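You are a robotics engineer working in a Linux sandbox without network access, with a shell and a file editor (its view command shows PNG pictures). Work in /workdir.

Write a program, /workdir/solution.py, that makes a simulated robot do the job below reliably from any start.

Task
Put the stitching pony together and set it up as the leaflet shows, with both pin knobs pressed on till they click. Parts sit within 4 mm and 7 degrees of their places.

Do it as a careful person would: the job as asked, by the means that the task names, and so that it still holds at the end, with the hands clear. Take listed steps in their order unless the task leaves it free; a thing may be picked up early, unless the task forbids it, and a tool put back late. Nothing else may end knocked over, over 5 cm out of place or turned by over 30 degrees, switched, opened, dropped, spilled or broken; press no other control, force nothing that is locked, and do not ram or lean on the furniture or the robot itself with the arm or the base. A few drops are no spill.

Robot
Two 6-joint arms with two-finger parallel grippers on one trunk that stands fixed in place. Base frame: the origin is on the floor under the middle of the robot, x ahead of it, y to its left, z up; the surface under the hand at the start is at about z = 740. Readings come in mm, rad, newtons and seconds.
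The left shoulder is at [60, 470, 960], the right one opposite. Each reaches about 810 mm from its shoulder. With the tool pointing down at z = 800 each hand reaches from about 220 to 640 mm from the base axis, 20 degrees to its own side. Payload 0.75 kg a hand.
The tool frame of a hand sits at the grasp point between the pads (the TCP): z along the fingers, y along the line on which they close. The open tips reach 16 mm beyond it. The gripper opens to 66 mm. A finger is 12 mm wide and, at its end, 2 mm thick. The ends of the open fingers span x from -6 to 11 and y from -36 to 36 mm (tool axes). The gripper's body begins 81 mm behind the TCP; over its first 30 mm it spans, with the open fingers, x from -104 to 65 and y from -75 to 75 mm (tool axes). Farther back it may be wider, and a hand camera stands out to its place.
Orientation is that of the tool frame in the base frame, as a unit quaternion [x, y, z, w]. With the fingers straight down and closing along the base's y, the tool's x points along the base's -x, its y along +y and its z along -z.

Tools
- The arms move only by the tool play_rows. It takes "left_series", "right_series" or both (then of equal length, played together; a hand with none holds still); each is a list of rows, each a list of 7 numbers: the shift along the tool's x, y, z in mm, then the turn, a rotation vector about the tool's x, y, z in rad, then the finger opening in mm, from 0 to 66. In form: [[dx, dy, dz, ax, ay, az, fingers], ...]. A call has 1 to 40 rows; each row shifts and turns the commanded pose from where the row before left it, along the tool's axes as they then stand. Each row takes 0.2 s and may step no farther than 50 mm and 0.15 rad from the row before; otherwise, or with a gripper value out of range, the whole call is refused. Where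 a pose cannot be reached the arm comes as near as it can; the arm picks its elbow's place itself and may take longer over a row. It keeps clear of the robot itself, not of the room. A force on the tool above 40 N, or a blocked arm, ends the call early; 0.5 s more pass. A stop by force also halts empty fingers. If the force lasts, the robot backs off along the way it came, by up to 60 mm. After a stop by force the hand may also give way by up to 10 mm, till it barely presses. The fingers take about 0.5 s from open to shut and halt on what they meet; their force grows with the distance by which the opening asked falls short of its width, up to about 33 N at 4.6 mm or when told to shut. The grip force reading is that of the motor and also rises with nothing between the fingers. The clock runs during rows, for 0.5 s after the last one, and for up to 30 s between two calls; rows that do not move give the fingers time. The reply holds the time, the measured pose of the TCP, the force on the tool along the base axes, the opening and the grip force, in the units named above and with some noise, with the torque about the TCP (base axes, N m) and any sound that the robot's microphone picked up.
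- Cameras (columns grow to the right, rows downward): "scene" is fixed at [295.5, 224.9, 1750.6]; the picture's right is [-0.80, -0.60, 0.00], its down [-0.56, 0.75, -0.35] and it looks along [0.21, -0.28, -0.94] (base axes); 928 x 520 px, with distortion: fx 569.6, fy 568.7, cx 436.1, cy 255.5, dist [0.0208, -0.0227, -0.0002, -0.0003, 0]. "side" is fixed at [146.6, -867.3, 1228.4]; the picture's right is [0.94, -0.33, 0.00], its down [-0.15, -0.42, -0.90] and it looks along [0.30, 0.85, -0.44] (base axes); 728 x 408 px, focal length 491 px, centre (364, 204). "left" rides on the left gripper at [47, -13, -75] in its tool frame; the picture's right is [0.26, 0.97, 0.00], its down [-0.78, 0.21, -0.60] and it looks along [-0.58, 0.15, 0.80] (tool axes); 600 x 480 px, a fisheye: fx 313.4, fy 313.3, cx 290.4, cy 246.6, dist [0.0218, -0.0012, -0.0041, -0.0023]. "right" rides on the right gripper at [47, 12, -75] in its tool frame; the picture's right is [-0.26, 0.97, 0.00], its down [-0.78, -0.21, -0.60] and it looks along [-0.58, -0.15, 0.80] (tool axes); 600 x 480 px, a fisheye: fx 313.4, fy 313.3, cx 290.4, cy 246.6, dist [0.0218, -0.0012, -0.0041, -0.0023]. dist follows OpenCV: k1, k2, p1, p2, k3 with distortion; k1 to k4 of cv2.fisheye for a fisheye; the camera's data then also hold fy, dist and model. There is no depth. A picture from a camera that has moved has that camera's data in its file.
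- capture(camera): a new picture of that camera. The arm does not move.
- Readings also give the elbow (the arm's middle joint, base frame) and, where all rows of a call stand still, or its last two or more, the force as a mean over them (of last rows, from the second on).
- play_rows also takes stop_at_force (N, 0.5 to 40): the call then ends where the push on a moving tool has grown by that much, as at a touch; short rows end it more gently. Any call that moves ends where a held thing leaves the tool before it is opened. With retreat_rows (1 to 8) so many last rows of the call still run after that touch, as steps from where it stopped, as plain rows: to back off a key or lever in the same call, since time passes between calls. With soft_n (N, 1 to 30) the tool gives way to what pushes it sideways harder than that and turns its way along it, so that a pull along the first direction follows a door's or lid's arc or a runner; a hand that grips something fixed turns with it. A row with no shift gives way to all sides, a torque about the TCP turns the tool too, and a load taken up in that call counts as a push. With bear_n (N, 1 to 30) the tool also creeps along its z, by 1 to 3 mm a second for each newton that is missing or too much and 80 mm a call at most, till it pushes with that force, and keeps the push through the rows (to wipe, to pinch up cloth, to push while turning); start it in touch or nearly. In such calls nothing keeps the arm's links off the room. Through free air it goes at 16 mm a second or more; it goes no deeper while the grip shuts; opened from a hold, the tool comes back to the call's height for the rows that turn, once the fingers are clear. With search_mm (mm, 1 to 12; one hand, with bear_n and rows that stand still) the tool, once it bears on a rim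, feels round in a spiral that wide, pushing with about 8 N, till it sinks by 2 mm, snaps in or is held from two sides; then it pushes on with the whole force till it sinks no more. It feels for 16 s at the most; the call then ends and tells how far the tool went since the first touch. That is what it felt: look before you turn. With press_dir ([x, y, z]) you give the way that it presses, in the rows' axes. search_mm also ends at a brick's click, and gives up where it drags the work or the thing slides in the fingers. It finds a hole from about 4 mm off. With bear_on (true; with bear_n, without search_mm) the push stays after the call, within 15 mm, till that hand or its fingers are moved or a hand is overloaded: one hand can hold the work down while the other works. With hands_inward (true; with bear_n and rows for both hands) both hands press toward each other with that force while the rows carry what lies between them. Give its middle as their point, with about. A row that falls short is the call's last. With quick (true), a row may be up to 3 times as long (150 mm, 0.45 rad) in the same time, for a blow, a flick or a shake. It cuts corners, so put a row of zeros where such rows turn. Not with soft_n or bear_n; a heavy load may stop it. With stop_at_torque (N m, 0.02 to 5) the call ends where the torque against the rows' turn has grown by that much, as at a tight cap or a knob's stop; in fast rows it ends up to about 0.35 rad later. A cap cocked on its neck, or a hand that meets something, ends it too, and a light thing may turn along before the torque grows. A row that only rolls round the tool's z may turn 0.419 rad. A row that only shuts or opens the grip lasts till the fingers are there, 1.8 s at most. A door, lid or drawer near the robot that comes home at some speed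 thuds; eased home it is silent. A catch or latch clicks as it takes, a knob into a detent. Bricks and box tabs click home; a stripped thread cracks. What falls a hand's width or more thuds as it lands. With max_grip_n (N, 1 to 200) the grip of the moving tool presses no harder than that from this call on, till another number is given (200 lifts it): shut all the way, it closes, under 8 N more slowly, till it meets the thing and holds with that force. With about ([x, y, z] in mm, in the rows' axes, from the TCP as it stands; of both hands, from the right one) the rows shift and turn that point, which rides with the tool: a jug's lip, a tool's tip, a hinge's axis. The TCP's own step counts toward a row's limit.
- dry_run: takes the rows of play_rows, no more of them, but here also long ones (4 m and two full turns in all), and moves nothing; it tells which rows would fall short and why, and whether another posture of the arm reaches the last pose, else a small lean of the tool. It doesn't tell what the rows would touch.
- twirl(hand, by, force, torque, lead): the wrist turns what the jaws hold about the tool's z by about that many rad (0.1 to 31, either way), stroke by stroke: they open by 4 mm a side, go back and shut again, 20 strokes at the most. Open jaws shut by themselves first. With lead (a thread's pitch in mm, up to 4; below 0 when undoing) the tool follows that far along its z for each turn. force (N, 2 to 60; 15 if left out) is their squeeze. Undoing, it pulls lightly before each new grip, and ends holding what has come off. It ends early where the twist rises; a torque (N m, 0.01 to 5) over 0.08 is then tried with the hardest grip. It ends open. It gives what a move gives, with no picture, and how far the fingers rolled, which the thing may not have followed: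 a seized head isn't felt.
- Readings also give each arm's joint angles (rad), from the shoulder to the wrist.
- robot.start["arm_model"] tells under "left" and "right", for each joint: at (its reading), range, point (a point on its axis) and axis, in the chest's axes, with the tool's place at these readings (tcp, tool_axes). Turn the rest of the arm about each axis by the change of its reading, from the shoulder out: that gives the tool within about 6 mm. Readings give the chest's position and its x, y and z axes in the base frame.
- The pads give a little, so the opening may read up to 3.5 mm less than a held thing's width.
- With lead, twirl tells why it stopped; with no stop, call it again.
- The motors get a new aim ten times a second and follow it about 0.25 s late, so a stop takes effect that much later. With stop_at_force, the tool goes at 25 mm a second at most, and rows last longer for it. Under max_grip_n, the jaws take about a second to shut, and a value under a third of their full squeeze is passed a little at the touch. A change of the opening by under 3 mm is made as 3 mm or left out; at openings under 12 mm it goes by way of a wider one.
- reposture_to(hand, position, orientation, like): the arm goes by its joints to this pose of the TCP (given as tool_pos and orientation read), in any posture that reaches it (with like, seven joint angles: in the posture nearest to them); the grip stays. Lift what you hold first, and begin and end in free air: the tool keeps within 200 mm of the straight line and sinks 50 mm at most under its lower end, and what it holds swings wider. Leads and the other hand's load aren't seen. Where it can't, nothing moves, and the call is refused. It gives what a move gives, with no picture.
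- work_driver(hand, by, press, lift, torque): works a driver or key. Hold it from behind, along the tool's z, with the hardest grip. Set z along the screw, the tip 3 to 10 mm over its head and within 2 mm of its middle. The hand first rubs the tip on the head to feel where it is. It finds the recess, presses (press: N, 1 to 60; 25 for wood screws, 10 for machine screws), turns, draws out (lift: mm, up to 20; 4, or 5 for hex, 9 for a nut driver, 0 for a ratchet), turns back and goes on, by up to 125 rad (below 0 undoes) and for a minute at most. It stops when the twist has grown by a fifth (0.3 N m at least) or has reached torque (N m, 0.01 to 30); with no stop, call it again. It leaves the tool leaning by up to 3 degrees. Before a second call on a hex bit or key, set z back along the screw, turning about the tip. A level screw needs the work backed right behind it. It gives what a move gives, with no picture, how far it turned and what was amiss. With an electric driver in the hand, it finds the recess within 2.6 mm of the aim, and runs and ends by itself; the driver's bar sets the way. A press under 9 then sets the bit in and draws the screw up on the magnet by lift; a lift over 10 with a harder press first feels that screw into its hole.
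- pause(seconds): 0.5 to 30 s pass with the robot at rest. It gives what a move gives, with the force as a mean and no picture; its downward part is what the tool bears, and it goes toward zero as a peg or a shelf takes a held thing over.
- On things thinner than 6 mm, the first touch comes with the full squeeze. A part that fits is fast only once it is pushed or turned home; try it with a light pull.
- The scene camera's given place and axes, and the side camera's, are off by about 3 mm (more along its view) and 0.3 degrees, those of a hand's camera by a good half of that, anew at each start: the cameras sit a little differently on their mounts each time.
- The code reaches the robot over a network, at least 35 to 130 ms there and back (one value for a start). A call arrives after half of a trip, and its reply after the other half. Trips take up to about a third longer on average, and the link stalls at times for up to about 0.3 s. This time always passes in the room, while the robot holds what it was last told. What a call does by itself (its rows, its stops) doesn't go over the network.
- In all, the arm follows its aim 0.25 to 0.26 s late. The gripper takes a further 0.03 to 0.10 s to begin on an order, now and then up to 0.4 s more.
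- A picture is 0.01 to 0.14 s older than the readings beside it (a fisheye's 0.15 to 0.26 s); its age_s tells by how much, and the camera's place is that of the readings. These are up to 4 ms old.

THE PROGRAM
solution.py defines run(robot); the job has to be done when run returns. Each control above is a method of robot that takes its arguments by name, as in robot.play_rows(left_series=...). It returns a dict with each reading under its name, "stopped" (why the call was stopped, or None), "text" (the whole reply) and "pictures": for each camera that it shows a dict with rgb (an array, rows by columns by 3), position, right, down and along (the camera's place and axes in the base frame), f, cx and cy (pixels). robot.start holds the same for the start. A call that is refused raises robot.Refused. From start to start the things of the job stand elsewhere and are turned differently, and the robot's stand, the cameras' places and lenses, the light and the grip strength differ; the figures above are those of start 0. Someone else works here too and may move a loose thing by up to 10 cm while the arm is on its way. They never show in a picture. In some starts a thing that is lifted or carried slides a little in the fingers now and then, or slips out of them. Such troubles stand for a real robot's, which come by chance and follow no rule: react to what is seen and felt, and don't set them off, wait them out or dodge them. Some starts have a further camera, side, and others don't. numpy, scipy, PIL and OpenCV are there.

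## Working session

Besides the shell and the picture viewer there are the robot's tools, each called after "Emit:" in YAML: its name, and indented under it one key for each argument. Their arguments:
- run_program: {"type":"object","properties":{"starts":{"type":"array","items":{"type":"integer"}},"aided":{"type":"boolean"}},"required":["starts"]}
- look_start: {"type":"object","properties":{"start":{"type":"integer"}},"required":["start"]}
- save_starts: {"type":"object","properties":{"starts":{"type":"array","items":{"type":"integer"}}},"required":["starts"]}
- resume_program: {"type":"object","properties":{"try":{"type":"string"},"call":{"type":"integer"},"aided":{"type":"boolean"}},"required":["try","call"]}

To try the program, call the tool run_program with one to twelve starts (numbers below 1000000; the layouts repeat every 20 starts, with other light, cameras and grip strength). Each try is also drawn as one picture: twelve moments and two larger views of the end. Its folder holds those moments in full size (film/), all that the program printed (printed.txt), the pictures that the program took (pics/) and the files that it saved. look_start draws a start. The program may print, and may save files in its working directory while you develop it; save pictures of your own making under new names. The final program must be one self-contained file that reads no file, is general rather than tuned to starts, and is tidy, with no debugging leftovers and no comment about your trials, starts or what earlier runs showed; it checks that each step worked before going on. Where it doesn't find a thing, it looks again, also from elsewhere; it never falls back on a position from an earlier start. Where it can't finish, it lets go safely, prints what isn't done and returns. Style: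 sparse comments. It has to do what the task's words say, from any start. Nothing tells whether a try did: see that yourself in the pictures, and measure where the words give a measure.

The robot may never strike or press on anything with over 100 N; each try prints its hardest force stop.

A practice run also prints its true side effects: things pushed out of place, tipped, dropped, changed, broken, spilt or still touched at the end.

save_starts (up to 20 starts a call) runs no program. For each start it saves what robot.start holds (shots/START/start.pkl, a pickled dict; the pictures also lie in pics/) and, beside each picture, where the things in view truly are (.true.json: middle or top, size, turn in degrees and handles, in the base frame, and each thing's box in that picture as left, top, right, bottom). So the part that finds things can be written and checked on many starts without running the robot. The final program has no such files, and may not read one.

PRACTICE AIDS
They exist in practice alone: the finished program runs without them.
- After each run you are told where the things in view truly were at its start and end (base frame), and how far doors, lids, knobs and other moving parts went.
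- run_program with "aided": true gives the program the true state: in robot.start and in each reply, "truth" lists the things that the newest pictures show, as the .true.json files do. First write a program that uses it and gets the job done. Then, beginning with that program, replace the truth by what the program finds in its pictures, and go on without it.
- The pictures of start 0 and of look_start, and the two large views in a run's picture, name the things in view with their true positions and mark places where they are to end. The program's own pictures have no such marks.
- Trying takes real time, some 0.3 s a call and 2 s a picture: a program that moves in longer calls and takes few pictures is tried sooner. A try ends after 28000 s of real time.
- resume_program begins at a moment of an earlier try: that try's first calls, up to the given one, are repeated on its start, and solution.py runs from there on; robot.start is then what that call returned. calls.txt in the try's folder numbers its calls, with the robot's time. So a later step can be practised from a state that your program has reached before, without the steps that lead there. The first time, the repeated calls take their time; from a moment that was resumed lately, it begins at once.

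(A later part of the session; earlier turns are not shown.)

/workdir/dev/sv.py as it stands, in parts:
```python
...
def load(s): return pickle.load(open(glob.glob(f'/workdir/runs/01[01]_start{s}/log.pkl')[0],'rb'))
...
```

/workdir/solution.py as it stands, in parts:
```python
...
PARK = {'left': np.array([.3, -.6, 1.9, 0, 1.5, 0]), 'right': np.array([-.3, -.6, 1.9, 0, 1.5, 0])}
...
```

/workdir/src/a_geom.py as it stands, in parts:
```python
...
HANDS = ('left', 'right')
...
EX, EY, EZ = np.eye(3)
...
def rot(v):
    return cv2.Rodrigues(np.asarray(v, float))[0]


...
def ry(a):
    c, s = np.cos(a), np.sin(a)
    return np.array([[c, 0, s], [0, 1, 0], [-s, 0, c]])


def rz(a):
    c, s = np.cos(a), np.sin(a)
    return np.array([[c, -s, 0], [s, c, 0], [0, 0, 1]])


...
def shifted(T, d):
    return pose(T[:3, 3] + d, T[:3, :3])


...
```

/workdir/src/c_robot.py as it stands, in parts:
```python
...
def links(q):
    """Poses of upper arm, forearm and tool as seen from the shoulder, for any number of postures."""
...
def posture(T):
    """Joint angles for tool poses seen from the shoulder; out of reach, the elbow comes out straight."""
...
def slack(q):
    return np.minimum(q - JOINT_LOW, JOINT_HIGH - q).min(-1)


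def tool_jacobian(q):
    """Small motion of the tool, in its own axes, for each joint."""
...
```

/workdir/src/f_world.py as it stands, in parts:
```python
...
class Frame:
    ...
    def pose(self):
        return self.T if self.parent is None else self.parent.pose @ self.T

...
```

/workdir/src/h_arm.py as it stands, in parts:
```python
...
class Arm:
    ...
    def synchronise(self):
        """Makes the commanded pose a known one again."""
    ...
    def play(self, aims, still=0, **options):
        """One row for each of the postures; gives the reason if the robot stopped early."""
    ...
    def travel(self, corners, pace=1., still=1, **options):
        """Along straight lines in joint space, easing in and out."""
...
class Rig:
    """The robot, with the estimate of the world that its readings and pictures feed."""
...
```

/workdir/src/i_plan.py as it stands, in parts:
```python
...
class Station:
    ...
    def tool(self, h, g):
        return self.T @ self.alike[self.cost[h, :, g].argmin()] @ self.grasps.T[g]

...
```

```bash
cd /workdir && cat src/h_arm.py src/i_plan.py src/z_main.py; cat dev/P.py dev/build.py dev/sv.py dev/t10.py dev/t13.py dev/t14.py
```

```text
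# ---------------------------------------------------------------- moving the arms

class Trouble(Exception):
    """A step did not go as planned."""


class Arm:
    def __init__(self, rig, hand):
        self.rig, self.hand, self.limb = rig, hand, rig.world.limbs[hand]
        self.sign = np.array([-1, 1, 1, -1, 1, -1]) if hand == 'left' else np.ones(6)
        self.origin = self.limb.origin
        self.opening, self.aim, self.held = OPEN, None, None

    @property
    def q(self):
        return self.limb.joints.q

    def read(self, reply):
        """The angle readings are coarse; the tool's position reading sharpens them."""
        q = np.delete(reply[self.hand + '_joint angles'], 2) * self.sign
        T = pose(reply[self.hand + '_tool_pos'] - self.origin,
                 Rotation.from_quat(reply[self.hand + '_orientation']).as_matrix())
        weight = np.repeat([1 / .05, 1 / .0008], 3)
        A = tool_jacobian(q) * weight[:, None]
        q = q + np.linalg.solve(A.T @ A + np.eye(6) / .0006 ** 2, A.T @ (between(links(q)[2], T) * weight))
        self.limb.read(q, reply[self.hand + '_gripper_width'])
        self.force = np.array(reply[self.hand + '_contact_force'])

    def synchronise(self):
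        """Makes the commanded pose a known one again."""
        self.aim = self.q.copy()
        T = links(self.aim)[2]
        try:
            self.rig.take(self.rig.robot.reposture_to(
                hand=self.hand, position=(T[:3, 3] + self.origin).tolist(),
                orientation=Rotation.from_matrix(T[:3, :3]).as_quat().tolist(),
                like=np.insert(self.aim * self.sign, 2, 0).tolist()))
        except self.rig.robot.Refused:
            pass

    def play(self, aims, still=0, **options):
        """One row for each of the postures; gives the reason if the robot stopped early."""
        aims = list(aims) + [aims[-1] if len(aims) else self.aim] * still
        for first in range(0, len(aims), 40):
            Ts = links([self.aim] + aims[first:first + 40])[2]
            rows = [[*between(A, B).tolist(), float(self.opening)] for A, B in zip(Ts, Ts[1:])]
            reply = self.rig.take(self.rig.robot.play_rows(**{self.hand + '_series': rows}, **options))
            self.aim = np.array(aims[first:first + 40][-1])
            if reply['stopped']:
                self.aim = self.q.copy()
                return reply['stopped']
        return None

    def travel(self, corners, pace=1., still=1, **options):
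        """Along straight lines in joint space, easing in and out."""
        corners = np.array([self.aim] + list(corners))
        fine = np.vstack([np.linspace(a, b, 30, endpoint=False) for a, b in zip(corners, corners[1:])] + [corners[-1]])
        Ts = links(fine)[2]
        turn = np.arccos(np.clip(((Ts[1:, :3, :3] * Ts[:-1, :3, :3]).sum((1, 2)) - 1) / 2, -1, 1))
        effort = np.max([norm(np.diff(Ts[:, :3, 3], axis=0)) / 45, turn / .14, np.abs(np.diff(fine, axis=0)).max(1) / .2], 0)
        way = np.r_[0, np.cumsum(effort + 1e-9)] / pace
        count = int(np.ceil(way[-1] + 1.6))
        speed = np.minimum(np.minimum(np.arange(1, count + 1), np.arange(count, 0, -1) - .4) / 1.8, 1)
        marks = np.cumsum(speed) / speed.sum() * way[-1]
        return self.play(np.array([np.interp(marks, way, column) for column in fine.T]).T, still, **options)


class Rig:
    """The robot, with the estimate of the world that its readings and pictures feed."""

    def __init__(self, robot):
        self.robot, start = robot, robot.start
        chest = np.round(start['chest position'])
        self.world = World({hand: chest + start['arm_model'][hand]['point'][1] for hand in HANDS})
        self.arms = {hand: Arm(self, hand) for hand in HANDS}
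        self.fixed_cameras = [name for name in start['pictures'] if name not in HANDS]
        self.take(start)

    def take(self, reply):
        for arm in self.arms.values():
            arm.read(reply)
        return reply

    def shoot(self, name):
        return Shot(self.world, name, self.robot.capture(camera=name)['pictures'][name])
# ---------------------------------------------------------------- planning

HOP = 4.
BACK_OFF = 40.


def inverses(Ts):
    R = Ts[..., :3, :3].swapaxes(-1, -2)
    return poses(-(R @ Ts[..., :3, 3:])[..., 0], R)


def gaps(a, Ts, b, T, limit):
    """The distance, up to a limit, of shape a at each of many poses from shape b at T."""
    X = inv(T) @ Ts
    pairs, near, out = ((a, b, X), (b, a, inverses(X))), True, np.full(len(X), float(limit))
    for one, other, Y in pairs:
        apart = np.abs(Y[:, :3, :3] @ one.middle + Y[:, :3, 3] - other.middle)
        near = near & (apart < (np.abs(Y[:, :3, :3]) @ (one.hi - one.lo) + other.hi - other.lo) / 2 + limit).all(1)
    near = np.flatnonzero(near)
    for one, other, Y in pairs if len(near) else ():
        P = one.skin @ Y[near, :3, :3].transpose(0, 2, 1) + Y[near, None, :3, 3]
        i, j = np.nonzero(((P > other.lo - limit) & (P < other.hi + limit)).all(-1))
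        np.minimum.at(out, near[i], other.distance(P[i, j]))
    return out


def heights(shape, Ts):
    return (Ts[..., 2, :3] @ shape.hull.T).min(-1) + Ts[..., 2, 3] - TABLE


def finger_poses(tools, opening):
    return [(FINGERS[side], tools @ poses(np.multiply.outer(opening, EY * side / 2), np.zeros(np.shape(opening) + (1, 1)) + np.eye(3)))
            for side in (1, -1)]


class Room:
    """What an arm and its load have to keep clear of."""

    def __init__(self, scene, without=(), extra=()):
        self.bodies = scene.bodies(without) + list(extra)
        self.clutter = np.vstack([scene.clutter + EZ * z for z in (3, 14)])

    def gap(self, shape, Ts, limit, more=()):
        out = np.minimum(heights(shape, Ts), limit)
        for body, T in self.bodies + list(more):
            out = np.minimum(out, gaps(shape, Ts, body, T, limit))
        for k in np.flatnonzero(heights(shape, Ts) < 18 + limit) if len(self.clutter) else ():
            near = self.clutter[norm(self.clutter - apply(Ts[k], shape.middle)) < shape.radius + limit]
            if len(near):
                out[k] = min(out[k], shape.distance(apply(inv(Ts[k]), near)).min())
        return out

    def arm_gap(self, limb, q, opening, limit, more=()):
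        """Clearance at each posture; the fingers may come closer to things than the rest."""
        upper, fore, tools = (limb.shoulder.T @ T for T in links(q + limb.joints.zeros))
        fixed = [(PLATFORM, pose())] + list(more)
        return np.min([self.gap(shape, Ts, limit, fixed) for shape, Ts in finger_poses(tools, opening)] + [
            self.gap(PALM, tools, limit + 3, fixed) - 3, self.gap(FORE_LINK, fore, limit + 10, fixed) - 10], 0)


class Grasps:
    """All the ways to pinch a kind of thing: tool poses in its frame, with their widths and drawbacks."""

    known = {}

    @classmethod
    def of(cls, kind):
        return cls.known.get(kind) or cls.known.setdefault(kind, cls(kind))

    def __init__(self, kind):
        rows = []
        for axis, width, middles in kind.pinches:
            for y, a, depth in itertools.product((axis, -axis), np.arange(48) * np.pi / 24, (3, 12)):
                z = rot(axis * a) @ np.roll(axis, 1)
                R = np.c_[np.cross(y, z), y, z]
                rows += [(pose(middle - R @ [3, 0, depth], R), width) for middle in middles]
        G, width, shape = np.array([row[0] for row in rows]), np.array([row[1] for row in rows]), kind.shape
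        pad = grid((-1, 3, 7), (-1, 1), (-4, 2, 7, 11, 15))[None].repeat(len(G), 0)
        pad[:, :, 1] *= width[:, None] / 2 - 2.2
        pad = pad @ G[:, :3, :3].transpose(0, 2, 1) + G[:, None, :3, 3]
        cover = (shape.distance(pad.reshape(-1, 3)) < 0).reshape(len(G), -1).mean(1)
        keep = (cover > .3) & (gaps(PALM, G, shape, pose(), 8) > 6)
        for back in (0, 15, 30):
            for finger_shape, Ts in finger_poses(G @ pose(-EZ * back), width + 3):
                keep[keep] = gaps(finger_shape, Ts[keep], shape, pose(), 1) > 0
        lever = norm(G[:, :3, :3] @ [3, 0, 7] + G[:, :3, 3] - shape.centre)
        self.T, self.width = G[keep], width[keep]
        self.cost = (2.5 * (1 - cover) ** 2 + (lever / 70) ** 2)[keep]


def strain(q):
    """The cost of postures near the limits, the stretched elbow and the straight wrist."""
    room = slack(q)
    cost = (np.maximum(.8 - q[..., 2], 0) * 3) ** 2 + (np.maximum(.55 - q[..., 4], 0) * 4) ** 2 + np.maximum(.2 - room, 0) * 4
    return np.where(room > .02, cost, np.inf)


class Station:
    """A pose of a thing, with the cost there of each hand, symmetry and grasp."""

    def __init__(self, scene, kind, T, room, out=EZ, travel=20., spare=7., charge=0.):
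        self.scene, self.T, self.room, self.way, self.charge = scene, T, room, out * (travel + 10), charge
        self.grasps, self.alike = Grasps.of(kind), kind.alike
        self.opening = np.minimum(self.grasps.width + 2 * spare, OPEN)
        tools = (T @ kind.alike)[:, None] @ self.grasps.T
        self.cost = np.full((2,) + tools.shape[:2], np.inf, np.float32)
        self.checked = np.zeros(self.cost.shape, bool)
        low = np.min([heights(shape, Ts) for shape, Ts in finger_poses(tools, self.opening)], 0)
        able = (low > 2) & (heights(PALM, tools) > 6) & (tools[..., 2, 2] < .3)
        for h, limb in enumerate(scene.limbs.values()):
            near = able & (norm(tools[..., :3, 3] - HAND_LENGTH * tools[..., :3, 2] - limb.origin) < 615)
            cost = np.max([strain(limb.posture(Ts)) for Ts in self.stops(tools[near])[:3]], 0)
            self.cost[h][near] = cost + .25 * (1 + tools[near][:, 2, 2])

    def stops(self, tools):
        return [tools, tools @ pose(-EZ * BACK_OFF), pose(self.way) @ tools, pose(self.way / 2) @ tools]

    def tool(self, h, g):
        return self.T @ self.alike[self.cost[h, :, g].argmin()] @ self.grasps.T[g]

    def check(self, h, g, rest):
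        """Tests for collisions the most promising untested entries, if this one is among them."""
        if self.checked[h, self.cost[h, :, g].argmin(), g]:
            return False
        total = np.where(self.checked[h], np.inf, self.cost[h] + rest)
        total[self.cost[h, :, g].argmin(), g] = -1
        best = np.argsort(total, axis=None)[:30]
        s, g = np.unravel_index(best[np.isfinite(total.ravel()[best])], total.shape)
        limb, gap = self.scene.limbs[HANDS[h]], np.full(len(s), 8.)
        for k, Ts in enumerate(self.stops(self.T @ self.alike[s] @ self.grasps.T[g])):
            i = np.flatnonzero(gap > 1.5)
            opening = (self.opening if k < 2 else self.grasps.width)[g[i]]
            if len(i):
                gap[i] = np.minimum(gap[i], self.room.arm_gap(limb, limb.posture(Ts[i]), opening, 8))
        self.cost[h, s, g] += np.where(gap > 1.5, (8 - gap) ** 2 / 14, np.inf)
        self.checked[h, s, g] = True
        return True


class Hop:
    def __init__(self, start, end, h, g, cost):
        self.start, self.end, self.hand, self.g, self.cost = start, end, HANDS[h], g, cost
        self.pick, self.place, self.width = start.tool(h, g), end.tool(h, g), start.grasps.width[g]
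        self.grasp = inv(start.T) @ self.pick


def chain(start, goals, relays=(), most=3, ceiling=np.inf):
    """The cheapest series of hops from the start to one of the goals, set down at relays in between."""
    stations = [start, *goals, *relays]
    C = np.array([s.cost.min(1).ravel() for s in stations])
    own = np.tile(start.grasps.cost, 2).astype(np.float32) + HOP
    charge = np.float32([s.charge for s in stations])
    final = np.where([s in goals for s in stations], charge, np.inf).astype(np.float32)
    for _ in range(400):
        U, V = [final], []
        for _ in range(most):
            V.append((C + U[-1][:, None]).min(0) + own)
            U.append(np.minimum(final, np.r_[np.inf, ((C + V[-1]).min(1) + charge)[1:]].astype(np.float32)))
        cost = (C[0] + V[-1]).min()
        if not cost < ceiling:
            return None
        hops, s, sure = [], 0, True
        for level in reversed(range(most)):
            k = (C[s] + V[level]).argmin()
            t = (C[:, k] + U[level]).argmin()
            h, g = divmod(k, len(own) // 2)
            for i, rest in ((s, V[level]), (t, C[s] + own)):
                if stations[i].check(h, g, rest.reshape(2, -1)[h]):
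                    C[i], sure = stations[i].cost.min(1).ravel(), False
            hops.append(Hop(stations[s], stations[t], h, g, cost))
            s = t
            if stations[t] in goals:
                break
        if sure:
            return hops
    return None


def relay_stations(scene, thing, room, avoid=()):
    """Poses on free parts of the table in which the thing can be set down and taken up again."""
    kind, rng, cell = thing.kind, np.random.default_rng(5), 4.
    free = np.uint8(scene.inset(grid(np.arange(0, 1000, cell), np.arange(-800, 800, cell), 0)) > 0).reshape(250, 400)
    for shape, T in room.bodies + list(avoid):
        cv2.fillConvexPoly(free, cv2.convexHull(np.int32(apply(T, shape.hull)[:, 1::-1] / cell + (200, 0))), 0)
    taken = scene.unsafe[norm(scene.unsafe - apply(thing.pose, kind.shape.middle)) > kind.shape.radius + 8]
    free[tuple(np.int32(taken[:, :2] / cell + (0, 200)).T)] = 0
    space = cv2.distanceTransform(cv2.erode(free, np.ones((2, 2), np.uint8)), cv2.DIST_L2, 5) * cell
    rests = np.array([T for T in kind.rests if not kind.turned or abs(T[2, 2]) > .99])
    wobble = np.array([.25 / tipping(kind.shape, T) for T in rests])
    k = rng.choice(len(rests), 5000, p=1 / (1 + wobble) / (1 / (1 + wobble)).sum())
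    Ts = poses(rng.uniform((250, -520, TABLE), (640, 520, TABLE), (len(k), 3)), spin(2, rng.uniform(0, 7, len(k)))) @ rests[k]
    P = np.int32((kind.shape.skin[::3] @ Ts[:, :3, :3].transpose(0, 2, 1) + Ts[:, None, :3, 3])[..., :2] / cell) + (0, 200)
    clear = space[P[..., 0], P[..., 1]].min(1)
    fit = np.flatnonzero(clear > rng.uniform(10, 35, len(k)))
    fit = fit[np.argsort(np.abs(Ts[fit, 1, 3]) / 500 + rng.uniform(0, 1, len(fit)))]
    count = int(np.clip(4e5 / len(kind.alike) / len(Grasps.of(kind).T), 40, 260))
    return [Station(scene, kind, Ts[i], room, charge=wobble[k[i]] + 12 / clear[i]) for i in fit[:count]]


def tipping(shape, T):
    """The tilt at which a thing at rest falls over."""
    foot, centre = apply(T, shape.hull), apply(T, shape.centre)
    foot = cv2.convexHull(np.float32(foot[foot[:, 2] < foot[:, 2].min() + .05, :2]))
    return max(np.arctan2(cv2.pointPolygonTest(foot, (float(centre[0]), float(centre[1])), True), centre[2]), .01)
PARK = {'left': np.array([.3, -.6, 1.9, 0, 1.5, 0]), 'right': np.array([-.3, -.6, 1.9, 0, 1.5, 0])}
SURVEY = [((390, 130, 1070), (480, 0), -40), ((320, 120, 1050), (340, 40), 0), ((400, 340, 1060), (430, 300), -90),
          ((520, 230, 1070), (630, 110), 20), ((520, 430, 1040), (500, 170), -120), ((280, 340, 1020), (500, 150), -20)]


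def run(robot):
    import pickle
    print = lambda *a: None
    rig = Rig(robot)
    log = []
    real = robot.capture
    def snap(name):
        pic = robot.capture(camera=name)['pictures'][name]
        log.append((name, pic, {h: (a.q.copy(), a.limb.width) for h, a in rig.arms.items()}))
    for arm in rig.arms.values():
        print(arm.q)
        arm.synchronise()
        print(arm.q - arm.aim)
    for hand in ('right', 'left'):
        arm = rig.arms[hand]
        up = arm.posture(shifted(arm.limb.tool.pose, EZ * max(0, 1010 - arm.limb.tool.pose[2, 3])))
        print(arm.travel([up, PARK[hand]], still=2), (arm.q - arm.aim) * 1000, arm.limb.tool.pose[:3, 3])
    for name in rig.fixed_cameras:
        snap(name)
    for hand, arm in rig.arms.items():
        side = np.array([1, 1 if hand == 'left' else -1, 1])
        for eye, target, heading in SURVEY:
            Ts = arm.gazes(np.r_[target, TABLE] * side, eye * side, np.arange(36) * np.pi / 18)[0]
            q = arm.posture(Ts)
            k = np.argmax(-Ts[:, :3, 0] @ (rz(heading * DEG)[:, 0] * side) - 10 * (slack(q) < 0))
            before = arm.aim.copy()
            print(hand, slack(q[k]).round(2), q[k].round(2), Ts[k, :3, 3].round(), arm.travel([q[k]], still=2), np.sign(q[k] - before), ((arm.q - arm.aim) * 1000).round())
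            snap(hand)
        arm.travel([PARK[hand]], still=2)
    snap('scene')
    pickle.dump(log, open('log.pkl', 'wb'))
import os; os.environ["OMP_NUM_THREADS"]=os.environ["OPENBLAS_NUM_THREADS"]="1"
import glob as _g
for _f in sorted(_g.glob('/workdir/src/[a-z]_*.py')): exec(compile(open(_f).read(), _f, 'exec'))
np.set_printoptions(suppress=True, precision=2, linewidth=200)
import glob,sys
def source(): return '\n\n'.join(open(f).read().rstrip('\n')+'\n' for f in sorted(glob.glob('/workdir/src/[a-z]_*.py')))
if __name__=='__main__': open('/workdir/solution.py','w').write(source())
from P import *
import pickle, glob, json, time
SH={'left':np.array([60.,470,960]),'right':np.array([60.,-470,960])}
def load(s): return pickle.load(open(glob.glob(f'/workdir/runs/01[01]_start{s}/log.pkl')[0],'rb'))
def truth(s): return json.load(open(f'/workdir/shots/{s % 20}/pics/000_scene.true.json'))['things']
def shots(s, W=None):
    W = W or Scene(SH); out=[]
    for name,pic,rd in load(s):
        for h,(q,w) in rd.items(): W.limbs[h].read(q,w)
        out.append(Shot(W,name,pic))
    return W,out
def draw(shot, bodies, scale=1., blockers=False, label=None, colours=None):
    im=cv2.resize(shot.rgb[:,:,::-1],None,fx=scale,fy=scale,interpolation=cv2.INTER_CUBIC)
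    for k in range(len(bodies)):
        o=Outline(shot,shot.pose,bodies,k,3/scale,shot.blockers)
        if len(o.index):
            for u,v in (shot.lens.project(apply(inv(shot.pose)@bodies[k][1],o.points))+.5)*scale-.5: cv2.circle(im,(int(u*16),int(v*16)),11,colours[k] if colours else (255,255,0),-1,cv2.LINE_AA,4)
    if blockers:
        m=np.zeros(shot.rgb.shape[:2],np.uint8)
        for sh,T in shot.blockers: silhouette(shot,shot.pose,sh,T,m,1)
        m=cv2.resize(m,im.shape[1::-1],interpolation=cv2.INTER_NEAREST); im[cv2.morphologyEx(m,cv2.MORPH_GRADIENT,np.ones((2,2),np.uint8))>0]=(0,255,255)
    if label is not None: cv2.putText(im,str(label),(5,20),0,.7,(0,255,255),2)
    return im
def sheet(ims,cols,fn,size=None):
    h=max(i.shape[0] for i in ims); w=max(i.shape[1] for i in ims)
    if size: w,h=size; ims=[cv2.resize(i,None,fx=min(w/i.shape[1],h/i.shape[0]),fy=min(w/i.shape[1],h/i.shape[0]),interpolation=cv2.INTER_AREA)[:h,:w] for i in ims]
    ims=[np.pad(i,((0,h-i.shape[0]),(0,w-i.shape[1]),(0,0))) for i in ims]
    while len(ims)%cols: ims.append(ims[0]*0)
    cv2.imwrite(fn,np.vstack([np.hstack(ims[i:i+cols]) for i in range(0,len(ims),cols)]))
KINDS={k.name:k for k in (BASE,RACK,TRAY,BAR,JAW,SPACER,COVER,BLUE_REEL,GOLD_REEL,NEEDLE_CASE,WAX,WEDGE,WASHER,KNOB,PIN,LEAFLET)}
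def world(s):
    d=pickle.load(open(f'/workdir/dev/w{s}.pkl','rb')); W=Scene(SH); W.edge,W.clutter,W.unsafe=d['edge'],d['clutter'],d['unsafe']
    for k,(n,T) in enumerate(d['things']): (W.things[k] if k<19 else W.add(KINDS[n])).put(T)
    for h,(a,z,c) in d['limbs'].items(): l=W.limbs[h]; l.shoulder.T,l.joints.zeros,l.camera.T=a,z,c
    return W
def plan_view(W,extra=(),k=.36,label=''):
    im=np.full((int(760*k),int(1400*k),3),200,np.uint8); px=lambda P: np.int32(np.c_[(720-P[:,1])*k,(960-P[:,0])*k])
    for P,c in ((W.unsafe,(170,170,170)),(W.clutter,(255,0,255))):
        for u,v in px(P): cv2.circle(im,(int(u),int(v)),1,c,-1)
    cols=[(20,50,110),(60,160,230),(0,0,230),(0,0,0),(120,120,120),(255,255,255),(230,0,0),(0,130,130),(0,90,255),(0,230,230),(0,160,0)]
    for sh,T in sorted(W.bodies()+list(extra),key=lambda b:apply(b[1],b[0].middle)[2]-1000*(b[0] is LEAFLET.shape)):
        for p in sh.pieces:
            if p.mat is not None: cv2.fillConvexPoly(im,cv2.convexHull(px(apply(T,p.verts))),cols[sh.mats[1] if len(sh.mats)==4 and sh.mats[0]==CREAM else p.mat])
    cv2.line(im,(0,int((960-W.edge[0])*k)),(2000,int((960-W.edge[0])*k)),(0,0,0)); cv2.putText(im,str(label),(5,20),0,.7,(0,0,200),2); return im
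from t4 import *
side=sys.argv[1]=='1'
for s in map(int,sys.argv[2:]):
    t=time.time(); W,S=shots(s); S=S[:14]
    if not side: del S[1]
    ok=W.calibrate(S); t1=time.time()-t; W.chart(S)
    bad=[f'{th.kind.name} {err(s,W,th.kind,th.pose):.0f} m{th.merit:.2f}' for th in W.parts if not th.found or err(s,W,th.kind,th.pose)>3.5 and th.kind not in (KNOB,PIN)]
    pin=min(err(s,W,PIN,th.pose) for th in W.parts[-2:])
    print(s,ok,round(t1),round(time.time()-t),''.join(str(int(th.merit*10)) for th in W.things[:17]),len(W.things)-19,round(pin),bad,flush=True)
    if side: pickle.dump(dict(things=[(t.kind.name,t.pose) for t in W.things],edge=W.edge,clutter=W.clutter,unsafe=W.unsafe,limbs={h:(l.shoulder.T,l.joints.zeros,l.camera.T) for h,l in W.limbs.items()}),open(f'w{s}.pkl','wb'))
from sv import *
import sys
for s in map(int,sys.argv[1:]):
    W=world(s); W.things=W.things[:21]; t=time.time(); out=[]
    for step in leaflet_steps():
        todo=list(step)
        while todo:
            best=None
            for th in [p for p in W.parts if not p.seated and any(p.kind is x.kind for x in todo)]:
                room=Room(W,[th]); st=Station(W,th.kind,th.pose,room)
                seats=[x for x in todo if x.kind is th.kind]; B=W.base.pose
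                goals=[Station(W,th.kind,B@x.T,room,B[:3,:3]@x.out,x.travel,3.) for x in seats]
                hops=chain(st,goals,most=1,ceiling=9) or chain(st,goals,relay_stations(W,th,room))
                if hops and (best is None or hops[0].cost<best[0][0].cost): best=(hops,th,seats[goals.index(hops[-1].end)])
                why=f'FAIL({th.kind.name} pick{int(np.isfinite(st.cost).sum())} seat{[int(np.isfinite(g.cost).sum()) for g in goals]})'
                last=(th,seats[0])
            if best: hops,th,seat=best; out.append(th.kind.name[:3]+''.join(h.hand[0].upper() for h in hops)+f'{hops[0].cost-HOP*len(hops):.0f}')
            else: th,seat=last; out.append(why)
            th.T=W.base.pose@seat.T; th.seated=True; todo.remove(seat)
    print(s,round(time.time()-t),' '.join(out),flush=True)
from sv import *
for s in range(20):
    W=world(s); out=[]
    for th in W.parts:
        room=Room(W,[th]+W.things[21:]); st=Station(W,th.kind,th.pose,room); n=int(np.isfinite(st.cost).sum())
        c=apply(th.pose,th.shape.middle); r=min(norm(c[:2]-SH[h][:2]) for h in HANDS)
        while np.isfinite(st.cost).any():
            h,_,g=np.unravel_index(st.cost.argmin(),st.cost.shape)
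            if not st.check(h,g,0*st.grasps.cost): break
        if st.cost.min()>5: out.append(f'{th.kind.name} r{r:.0f} n{n} {st.cost.min():.0f}')
    print(s,out)
W=world(2); W.things=W.things[:21]; B=W.base.pose
for step in leaflet_steps():
  for x in step:
    th=[p for p in W.parts if p.kind is x.kind and not p.seated][0]
    if x.kind in (WASHER,NEEDLE_CASE):
        room=Room(W,[th]); a=Station(W,th.kind,th.pose,room); b=Station(W,th.kind,B@x.T,room,B[:3,:3]@x.out,x.travel,3.); R=relay_stations(W,th,room)
        print(th.kind.name,chain(a,[b],R),len(R),[(int(np.isfinite(z.cost).sum()),int(z.checked.sum()),int((z.checked&np.isfinite(z.cost)).sum())) for z in (a,b)],sum(r.checked.any() for r in R),np.percentile([np.isfinite(r.cost).sum() for r in R],[10,50,90]))
    th.T=B@x.T; th.seated=True
```

View /workdir/start0/pics/000_scene.png

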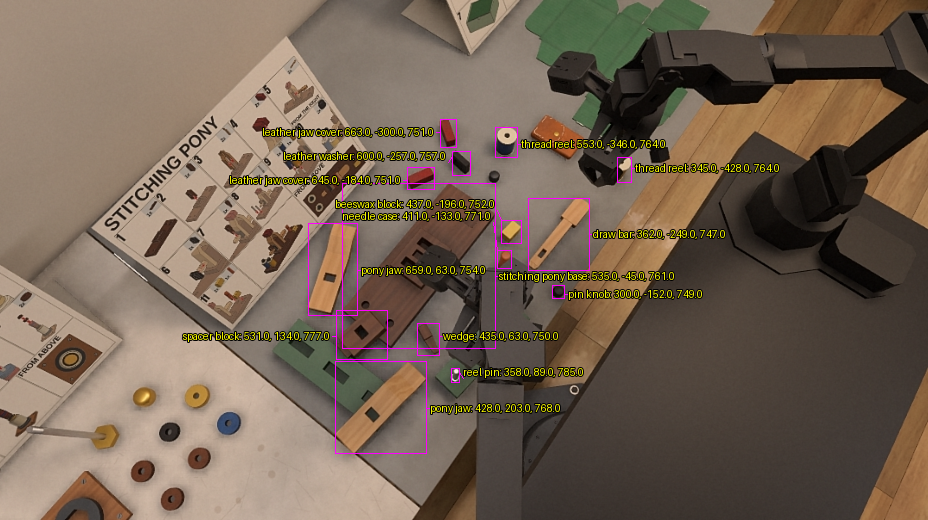

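```bash
cd /workdir && ls v runs | head -100; ls runs/011_start10; cat runs/011_start10/printed.txt | head -30; head -c 1500 shots/0/pics/000_scene.true.json
```

```text
runs:
002_start0
003_start0
004_start8
005_start8
006_start8
007_start8
008_start0
008_start12
008_start2
009_start0
010_start0
010_start1
010_start2
010_start3
010_start4
010_start5
010_start6
010_start7
010_start8
010_start9
011_start10
011_start11
011_start12
011_start13
011_start14
011_start15
011_start16
011_start17
011_start18
011_start19

v:
a.png
b.png
c.png
m0.png
m1.png
m12.png
m2.png
m3.png
m4.png
s0.png
s1.png
s10.png
s11.png
s12.png
s13.png
s14.png
s15.png
s16.png
s17.png
s18.png
s19.png
s2.png
s3.png
s4.png
s5.png
s6.png
s7.png
s8.png
s9.png
calls.txt
film
film.png
log.pkl
pics
printed.txt
solution.py
{"time_s": 0.0, "things": [{"name": "stitching pony base", "centre": [535.0, -45.0, 761.0], "size": [320.0, 110.0, 42.0], "yaw": -90.0, "tilt": 0, "foot_top_z": [740.0, 782.0], "box": [342, 183, 495, 348]}, {"name": "spacer block", "centre": [531.0, 134.0, 777.0], "size": [31.0, 44.0, 82.0], "yaw": -90.0, "tilt": 82, "foot_top_z": [755.0, 799.0], "box": [336, 310, 387, 359]}, {"name": "pony jaw", "centre": [659.0, 63.0, 754.0], "size": [28.0, 44.0, 168.0], "yaw": 113.0, "tilt": 90, "foot_top_z": [740.0, 768.0], "box": [308, 223, 357, 315]}, {"name": "leather jaw cover", "centre": [645.0, -184.0, 751.0], "size": [18.0, 51.0, 23.0], "yaw": -26.0, "tilt": 0, "foot_top_z": [740.0, 763.0], "box": [407, 167, 434, 189]}, {"name": "pony jaw", "centre": [428.0, 203.0, 768.0], "size": [28.0, 44.0, 168.0], "yaw": 91.0, "tilt": 87, "foot_top_z": [750.0, 785.0], "box": [335, 361, 426, 453]}, {"name": "leather jaw cover", "centre": [663.0, -300.0, 751.0], "size": [18.0, 51.0, 23.0], "yaw": -126.0, "tilt":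 0, "foot_top_z": [740.0, 763.0], "box": [440, 119, 456, 147]}, {"name": "draw bar", "centre": [362.0, -249.0, 747.0], "size": [175.0, 34.0, 14.0], "yaw": -92.0, "tilt": 0, "foot_top_z": [740.0, 754.0], "box": [528, 198, 589, 270]}, {"name": "leather washer", "centre": [600.0, -257.0, 757.0], "size": [12.0, 40.0, 34.0], "yaw": -99.0, "tilt": 0, "foot_top_z": [740.0, 774.0], "box": [452, 151, 470, 175]}, {"name": "wedge", "centre": [435.0, 63.0, 750.0], "size": [17.0, 20.0, 56.0], "yaw": 66
```

```bash
cd /workdir && df -h /workdir | tail -1 && ls runs/011_start10/pics | head -8 && head -5 runs/011_start10/calls.txt | cut -c1-200 && cat > src/z_main.py <<'EOF'
def run(robot):
    import pickle
    rig = Rig(robot)
    log, rng = [], np.random.default_rng(3)
    take = rig.take
    last = {}
    def keep(reply):
        last.update(reply)
        return take(reply)
    rig.take = keep
    for arm in rig.arms.values():
        arm.synchronise()
    for hand in ('right', 'left'):
        arm = rig.arms[hand]
        up = arm.limb.posture(shifted(arm.limb.tool.pose, EZ * max(0, 1010 - arm.limb.tool.pose[2, 3])))
        arm.travel([up, PARK[hand]], still=2)
    def note(arm, tag, before):
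        h = arm.hand
        log.append(dict(hand=h, tag=tag, before=before, aim=arm.aim.copy(), q=arm.q.copy(), F=np.array(last[h + '_contact_force']), M=np.array(last[h + '_wrist_torque']), mean=last.get(h + '_mean force'), t=last['t'], stopped=last['stopped']))
    for hand, arm in rig.arms.items():
        side = 1 if hand == 'left' else -1
        for k in range(14):
            while True:
                p = rng.uniform((250, 0, 960), (520, 450, 1020)) * [1, side, 1]
                T = pose(p, rot(np.r_[rng.normal(size=2) * .5, 0]) @ rz(rng.uniform(0, 7)) @ ry(np.pi))
                q = arm.limb.posture(T)
                if slack(q) > .12 and q[4] > .4: break
            before = arm.aim.copy(); arm.travel([q], still=1); note(arm, 'big', before)
            if k < 4:
                before = arm.aim.copy(); arm.play([], still=2); note(arm, 'wait', before)
            d = rng.choice([-1, 1], 6) * .06
            before = arm.aim.copy(); arm.play([arm.aim + d / 2, arm.aim + d], still=0); note(arm, 'mid', before)
            if k < 4:
                before = arm.aim.copy(); arm.play([], still=2); note(arm, 'wait', before)
            for _ in range(2):
                before = arm.aim.copy(); arm.play([arm.aim + d / 30], still=0); note(arm, 'small', before)
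            before = arm.aim.copy(); arm.play([arm.aim - d * .7], still=1); note(arm, 'back', before)
            for _ in range(2):
                before = arm.aim.copy(); arm.play([arm.aim - d / 60], still=0); note(arm, 'tiny', before)
        arm.travel([PARK[hand]], still=2)
    pickle.dump(log, open('log.pkl', 'wb'))
EOF
python3 dev/build.py
```

```text
/dev/vda        252G  2.5G   79G   4% /
000_left.json
000_left.png
000_right.json
000_right.png
000_scene.json
000_scene.png
000_side.json
000_side.png
1 0.8 s reposture_to
2 1.6 s reposture_to
3 4.8 s play_rows
4 8.6 s play_rows
5 8.7 s capture
```

Emit:
run_program:
  starts: [8,21]

```text
start 8: the program crashed; ended at 50 s after 38 calls; force stops 0; side effects: none; picture: runs/012_start8/film.png
truly, at the start (base frame, mm): stitching pony base middle [485.0, 5.0, 761.0], turned -90.0 degrees; spacer block middle [317.0, 230.0, 781.0], turned -42.0 degrees; pony jaw middle [609.0, 139.0, 758.0], turned 92.0 degrees; leather jaw cover middle [392.0, 14.0, 751.0], turned -1.0 degrees; pony jaw middle [510.0, 330.0, 758.0], turned -90.0 degrees; leather jaw cover middle [681.0, -269.0, 751.0], turned -110.0 degrees; draw bar middle [297.0, -153.0, 747.0], turned -112.0 degrees; leather washer middle [387.0, -60.0, 757.0], turned 21.0 degrees; wedge middle [634.0, -93.0, 768.0], turned -40.0 degrees; reel pin middle [303.0, 133.0, 785.0], turned -87.0 degrees; thread reel middle [526.0, -251.0, 764.0], turned -174.0 degrees; reel pin middle [306.0, 87.0, 785.0], turned -87.0 degrees; thread reel middle [403.0, -283.0, 764.0], turned -154.0 degrees; needle case middle [584.0, -8.0, 771.0], turned 163.0 degrees; beeswax block middle [529.0, -327.0, 752.0], turned -172.0 degrees; pin knob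 middle [607.0, -165.0, 749.0], turned 135.0 degrees
truly, at the end (base frame, mm): stitching pony base middle [485.0, 5.0, 761.0], turned -90.0 degrees; spacer block middle [317.0, 230.0, 781.0], turned -42.0 degrees; pony jaw middle [609.0, 139.0, 758.0], turned 92.0 degrees; leather jaw cover middle [392.0, 14.0, 751.0], turned -1.0 degrees; pony jaw middle [510.0, 330.0, 758.0], turned -90.0 degrees; leather jaw cover middle [681.0, -269.0, 751.0], turned -110.0 degrees; draw bar middle [297.0, -153.0, 747.0], turned -112.0 degrees; leather washer middle [387.0, -60.0, 757.0], turned 21.0 degrees; wedge middle [634.0, -93.0, 768.0], turned -40.0 degrees; reel pin middle [303.0, 133.0, 785.0], turned -87.0 degrees; thread reel middle [526.0, -251.0, 764.0], turned -174.0 degrees; reel pin middle [306.0, 87.0, 785.0], turned -87.0 degrees; thread reel middle [403.0, -283.0, 764.0], turned -154.0 degrees; needle case middle [584.0, -8.0, 771.0], turned 163.0 degrees; beeswax block middle [529.0, -327.0, 752.0], turned -172.0 degrees; pin knob middle [607.0, -165.0, 749.0], turned 135.0 degrees
Traceback (most recent call last):
  File "solution.py", line 1750, in run
    before = arm.aim.copy(); arm.play([arm.aim - d * .7], still=1); note(arm, 'back', before)
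                             ~~~~~~~~^^^^^^^^^^^^^^^^^^^^^^^^^^^^^
  File "solution.py", line 1467, in play
    reply = self.rig.take(self.rig.robot.play_rows(**{self.hand + '_series': rows}, **options))
                          ~~~~~~~~~~~~~~~~~~~~~~~~^^^^^^^^^^^^^^^^^^^^^^^^^^^^^^^^^^^^^^^^^^^^
Refused: row 1 steps farther than a row can; nothing moved

start 21: the program crashed; ended at 50 s after 38 calls; force stops 0; side effects: none; picture: runs/012_start21/film.png
truly, at the start (base frame, mm): stitching pony base middle [485.0, 5.0, 761.0], turned -90.0 degrees; spacer block middle [273.0, 44.0, 781.0], turned -3.0 degrees; pony jaw middle [257.0, 176.0, 754.0], turned 90.0 degrees; leather jaw cover middle [615.0, -276.0, 751.0], turned 101.0 degrees; pony jaw middle [663.0, 229.0, 749.0], turned -118.0 degrees; leather jaw cover middle [586.0, -133.0, 751.0], turned -118.0 degrees; draw bar middle [301.0, -146.0, 747.0], turned -75.0 degrees; leather washer middle [583.0, 32.0, 757.0], turned -40.0 degrees; wedge middle [391.0, 155.0, 768.0], turned 68.0 degrees; reel pin middle [330.0, 162.0, 785.0], turned -90.0 degrees; thread reel middle [576.0, -351.0, 764.0], turned -3.0 degrees; reel pin middle [330.0, 116.0, 785.0], turned -90.0 degrees; thread reel middle [536.0, -242.0, 764.0], turned 95.0 degrees; needle case middle [282.0, 298.0, 771.0], turned -78.0 degrees; beeswax block middle [392.0, 112.0, 752.0], turned 177.0 degrees; pin knob middle [517.0, -294.0, 749.0], turned 77.0 degrees
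truly, at the end (base frame, mm): stitching pony base middle [485.0, 5.0, 761.0], turned -90.0 degrees; spacer block middle [273.0, 44.0, 781.0], turned -3.0 degrees; pony jaw middle [257.0, 176.0, 754.0], turned 90.0 degrees; leather jaw cover middle [615.0, -276.0, 751.0], turned 101.0 degrees; pony jaw middle [663.0, 229.0, 749.0], turned -118.0 degrees; leather jaw cover middle [586.0, -133.0, 751.0], turned -118.0 degrees; draw bar middle [301.0, -146.0, 747.0], turned -75.0 degrees; leather washer middle [583.0, 32.0, 757.0], turned -40.0 degrees; wedge middle [391.0, 155.0, 768.0], turned 68.0 degrees; reel pin middle [330.0, 162.0, 785.0], turned -90.0 degrees; thread reel middle [576.0, -351.0, 764.0], turned -3.0 degrees; reel pin middle [330.0, 116.0, 785.0], turned -90.0 degrees; thread reel middle [536.0, -242.0, 764.0], turned 95.0 degrees; needle case middle [282.0, 298.0, 771.0], turned -78.0 degrees; beeswax block middle [392.0, 112.0, 752.0], turned 177.0 degrees; pin knob middle [517.0, -294.0, 749.0], turned 77.0 degrees
Traceback (most recent call last):
  File "solution.py", line 1750, in run
    before = arm.aim.copy(); arm.play([arm.aim - d * .7], still=1); note(arm, 'back', before)
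                             ~~~~~~~~^^^^^^^^^^^^^^^^^^^^^^^^^^^^^
  File "solution.py", line 1467, in play
    reply = self.rig.take(self.rig.robot.play_rows(**{self.hand + '_series': rows}, **options))
                          ~~~~~~~~~~~~~~~~~~~~~~~~^^^^^^^^^^^^^^^^^^^^^^^^^^^^^^^^^^^^^^^^^^^^
Refused: row 1 steps farther than a row can; nothing moved
```

```bash
cd /workdir && sed -i 's/arm.play(\[arm.aim - d \* .7\], still=1)/arm.play([arm.aim - d * .35, arm.aim - d * .7], still=1)/; s/arm.play(\[arm.aim + d \/ 2, arm.aim + d\], still=0)/arm.play([arm.aim + d \/ 3, arm.aim + d * 2 \/ 3, arm.aim + d], still=0)/' src/z_main.py && python3 dev/build.py
```

```text
(no output)
```

Emit:
run_program:
  starts: [8,21]

```text
start 8: the program ran to its end; ended at 317 s after 219 calls; force stops 0; side effects: none; picture: runs/013_start8/film.png
truly, at the start (base frame, mm): stitching pony base middle [485.0, 5.0, 761.0], turned -90.0 degrees; spacer block middle [317.0, 230.0, 781.0], turned -42.0 degrees; pony jaw middle [609.0, 139.0, 758.0], turned 92.0 degrees; leather jaw cover middle [392.0, 14.0, 751.0], turned -1.0 degrees; pony jaw middle [510.0, 330.0, 758.0], turned -90.0 degrees; leather jaw cover middle [681.0, -269.0, 751.0], turned -110.0 degrees; draw bar middle [297.0, -153.0, 747.0], turned -112.0 degrees; leather washer middle [387.0, -60.0, 757.0], turned 21.0 degrees; wedge middle [634.0, -93.0, 768.0], turned -40.0 degrees; reel pin middle [303.0, 133.0, 785.0], turned -87.0 degrees; thread reel middle [526.0, -251.0, 764.0], turned -174.0 degrees; reel pin middle [306.0, 87.0, 785.0], turned -87.0 degrees; thread reel middle [403.0, -283.0, 764.0], turned -154.0 degrees; needle case middle [584.0, -8.0, 771.0], turned 163.0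 degrees; beeswax block middle [529.0, -327.0, 752.0], turned -172.0 degrees; pin knob middle [607.0, -165.0, 749.0], turned 135.0 degrees
truly, at the end (base frame, mm): stitching pony base middle [485.0, 5.0, 761.0], turned -90.0 degrees; spacer block middle [317.0, 230.0, 781.0], turned -42.0 degrees; pony jaw middle [609.0, 139.0, 758.0], turned 92.0 degrees; leather jaw cover middle [392.0, 14.0, 751.0], turned -1.0 degrees; pony jaw middle [510.0, 330.0, 758.0], turned -90.0 degrees; leather jaw cover middle [681.0, -269.0, 751.0], turned -110.0 degrees; draw bar middle [297.0, -153.0, 747.0], turned -112.0 degrees; leather washer middle [387.0, -60.0, 757.0], turned 21.0 degrees; wedge middle [634.0, -93.0, 768.0], turned -40.0 degrees; reel pin middle [303.0, 133.0, 785.0], turned -87.0 degrees; thread reel middle [526.0, -251.0, 764.0], turned -174.0 degrees; reel pin middle [306.0, 87.0, 785.0], turned -87.0 degrees; thread reel middle [403.0, -283.0, 764.0], turned -154.0 degrees; needle case middle [584.0, -8.0, 771.0], turned 163.0 degrees; beeswax block middle [529.0, -327.0, 752.0], turned -172.0 degrees; pin knob middle [607.0, -165.0, 749.0], turned 135.0 degrees

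start 21: the program ran to its end; ended at 317 s after 219 calls; force stops 0; side effects: none; picture: runs/013_start21/film.png
truly, at the start (base frame, mm): stitching pony base middle [485.0, 5.0, 761.0], turned -90.0 degrees; spacer block middle [273.0, 44.0, 781.0], turned -3.0 degrees; pony jaw middle [257.0, 176.0, 754.0], turned 90.0 degrees; leather jaw cover middle [615.0, -276.0, 751.0], turned 101.0 degrees; pony jaw middle [663.0, 229.0, 749.0], turned -118.0 degrees; leather jaw cover middle [586.0, -133.0, 751.0], turned -118.0 degrees; draw bar middle [301.0, -146.0, 747.0], turned -75.0 degrees; leather washer middle [583.0, 32.0, 757.0], turned -40.0 degrees; wedge middle [391.0, 155.0, 768.0], turned 68.0 degrees; reel pin middle [330.0, 162.0, 785.0], turned -90.0 degrees; thread reel middle [576.0, -351.0, 764.0], turned -3.0 degrees; reel pin middle [330.0, 116.0, 785.0], turned -90.0 degrees; thread reel middle [536.0, -242.0, 764.0], turned 95.0 degrees; needle case middle [282.0, 298.0, 771.0], turned -78.0 degrees; beeswax block middle [392.0, 112.0, 752.0], turned 177.0 degrees; pin knob middle [517.0, -294.0, 749.0], turned 77.0 degrees
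truly, at the end (base frame, mm): stitching pony base middle [485.0, 5.0, 761.0], turned -90.0 degrees; spacer block middle [273.0, 44.0, 781.0], turned -3.0 degrees; pony jaw middle [257.0, 176.0, 754.0], turned 90.0 degrees; leather jaw cover middle [615.0, -276.0, 751.0], turned 101.0 degrees; pony jaw middle [663.0, 229.0, 749.0], turned -118.0 degrees; leather jaw cover middle [586.0, -133.0, 751.0], turned -118.0 degrees; draw bar middle [301.0, -146.0, 747.0], turned -75.0 degrees; leather washer middle [583.0, 32.0, 757.0], turned -40.0 degrees; wedge middle [391.0, 155.0, 768.0], turned 68.0 degrees; reel pin middle [330.0, 162.0, 785.0], turned -90.0 degrees; thread reel middle [576.0, -351.0, 764.0], turned -3.0 degrees; reel pin middle [330.0, 116.0, 785.0], turned -90.0 degrees; thread reel middle [536.0, -242.0, 764.0], turned 95.0 degrees; needle case middle [282.0, 298.0, 771.0], turned -78.0 degrees; beeswax block middle [392.0, 112.0, 752.0], turned 177.0 degrees; pin knob middle [517.0, -294.0, 749.0], turned 77.0 degrees
```

```bash
cd /workdir/dev && cat > f1.py <<'EOF'
from sv import *
np.set_printoptions(precision=1)
for s in (8,21):
    L=pickle.load(open(f'/workdir/runs/013_start{s}/log.pkl','rb'))
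    if s==8:
        for r in L[:20]: print(r['tag'].ljust(5),np.round((r['aim']-r['before'])*1e3).astype(int),np.round((r['q']-r['aim'])*1e3,1),r['F'],r['M'])
    for h in HANDS:
        R=[r for r in L if r['hand']==h]
        tau=[];e=[]
        for r in R:
            T=links(r['q'])[2]; J=tool_jacobian(r['q']); w=np.r_[T[:3,:3].T@r['F']/1000,T[:3,:3].T@r['M']]
            tau.append(J.T@w); e.append(r['q']-r['aim'])
        tau,e=np.array(tau),np.array(e); Q=np.array([r['q'] for r in R])
        up,fo,to=links(Q)
        rad=lambda P: P[:,0]*np.cos(Q[:,0])+P[:,1]*np.sin(Q[:,0])
        hand=to[:,:3,3]-100*to[:,:3,2]
        out=[]
        for j in range(6):
            A=np.c_[e[:,j],np.ones(len(e)),rad(hand)/1e3,rad(fo[:,:3,3])/1e3,to[:,2,0],to[:,2,2]]; c=np.linalg.lstsq(A,tau[:,j],rcond=None)[0]
            out.append(f'K{j+1}={c[0]:.1f}(res {np.std(A@c-tau[:,j]):.2f}/{tau[:,j].std():.2f})')
        print(s,h,*out)
EOF
python3 f1.py
```

```text
big   [-1369   596  -106    72  -506  2154] [ 2.2  0.7 15.8  0.3  1.5 -3.3] [-2.7  3.8 -0.5] [0.1 0.  0. ]
wait  [0 0 0 0 0 0] [ 2.2  0.8 15.2  0.3  1.3 -3.3] [-2.2  3.2 -0.9] [ 0.1  0.  -0. ]
mid   [ 60 -60 -60 -60  60  60] [-3.6 22.6 15.2  3.7 -0.2 -2.7] [ 0.6 -1.4 -2.7] [-0.  -0.1 -0. ]
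wait  [0 0 0 0 0 0] [-3.9 21.8 14.8  4.4 -0.1 -2.1] [ 1.  -0.9 -2.9] [ 0. -0. -0.]
small [ 2 -2 -2 -2  2  2] [-5.2 23.2 12.4  6.3  2.2 -4.5] [-0.4 -0.9 -3.6] [-0.1 -0.1  0. ]
small [ 2 -2 -2 -2  2  2] [-7.6 25.2 11.8  8.2  1.9 -6.6] [ 0.3  0.4 -3.1] [-0.1 -0.1  0. ]
back  [-42  42  42  42 -42 -42] [ 5.7  3.2  1.2 -3.8  5.3  5.9] [ 0.6 -0.7  3.1] [ 0.1  0.1 -0. ]
tiny  [-1  1  1  1 -1 -1] [ 4.   2.5  0.6 -3.4  6.8  2.5] [-0.2 -0.9  3.3] [0.1 0.2 0. ]
tiny  [-1  1  1  1 -1 -1] [ 4.9  2.3  4.1 -4.1  2.2  4. ] [ 0.3 -0.5  3.9] [0.1 0.1 0. ]
big   [    6  -102   218   204   -18 -2208] [-2.7 17.7  5.2  0.3  2.1  0.8] [ 3.5 -4.7  0.7] [0.1 0.1 0.1]
wait  [0 0 0 0 0 0] [-2.6 17.5  5.4  0.4  2.3  0.9] [ 2.6 -4.8  1.2] [0.1 0.1 0.1]
mid   [ 60  60  60 -60 -60  60] [-4.9  1.   0.3  3.1  7.2 -6.9] [-0.2 -0.1  3.1] [0.1 0.1 0. ]
wait  [0 0 0 0 0 0] [-3.2  1.4  1.3 -0.1  5.4 -5.2] [-0.5 -0.9  1.6] [0.1 0.  0. ]
small [ 2  2  2 -2 -2  2] [-5.1 -0.1  4.6  1.9  1.4 -7.5] [ 0.  -0.8  2.2] [0.1 0.1 0.1]
small [ 2  2  2 -2 -2  2] [-5.3  3.5  3.7  4.3  2.4 -5.7] [-0.6  0.1  1.3] [-0.1 -0.1 -0. ]
back  [-42 -42 -42  42  42 -42] [-0.1 23.8 11.8 -2.5  4.7 -2.2] [-0.1 -0.6 -4. ] [-0.2 -0.  -0.1]
tiny  [-1 -1 -1  1  1 -1] [ 0.8 24.7 11.7 -3.6  5.4 -1.2] [ 0.4 -0.5 -3.9] [-0.2 -0.  -0.1]
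tiny  [-1 -1 -1  1  1 -1] [-0.5 20.8 12.8  0.4  4.8 -6.8] [ 0.6 -0.6 -2.7] [0.1 0.1 0. ]
big   [ 606  414 -605 -314  285  949] [-4.4  3.3 15.7  4.5 -2.9 -3.7] [-7.   3.6 -1.9] [ 0.  -0.1 -0. ]
wait  [0 0 0 0 0 0] [-4.4  3.4 15.2  4.6 -2.8 -3.7] [-6.3  2.4 -1.8] [-0.  -0.1  0. ]
8 left K1=-1.2(res 0.34/0.34) K2=52.4(res 0.62/0.87) K3=136.0(res 0.69/1.18) K4=8.5(res 0.20/0.20) K5=2.9(res 0.77/0.79) K6=1.0(res 0.03/0.03)
8 right K1=70.4(res 0.46/0.50) K2=44.8(res 0.57/0.77) K3=136.5(res 0.69/1.24) K4=14.0(res 0.20/0.22) K5=6.0(res 0.80/0.81) K6=2.1(res 0.03/0.04)
21 left K1=6.4(res 0.40/0.41) K2=53.2(res 0.67/0.94) K3=144.5(res 0.72/1.34) K4=12.1(res 0.23/0.24) K5=-16.5(res 0.81/0.82) K6=-0.4(res 0.03/0.03)
21 right K1=81.5(res 0.49/0.55) K2=44.8(res 0.57/0.82) K3=148.5(res 0.62/1.24) K4=17.8(res 0.20/0.22) K5=-27.4(res 0.79/0.82) K6=0.3(res 0.03/0.03)
```

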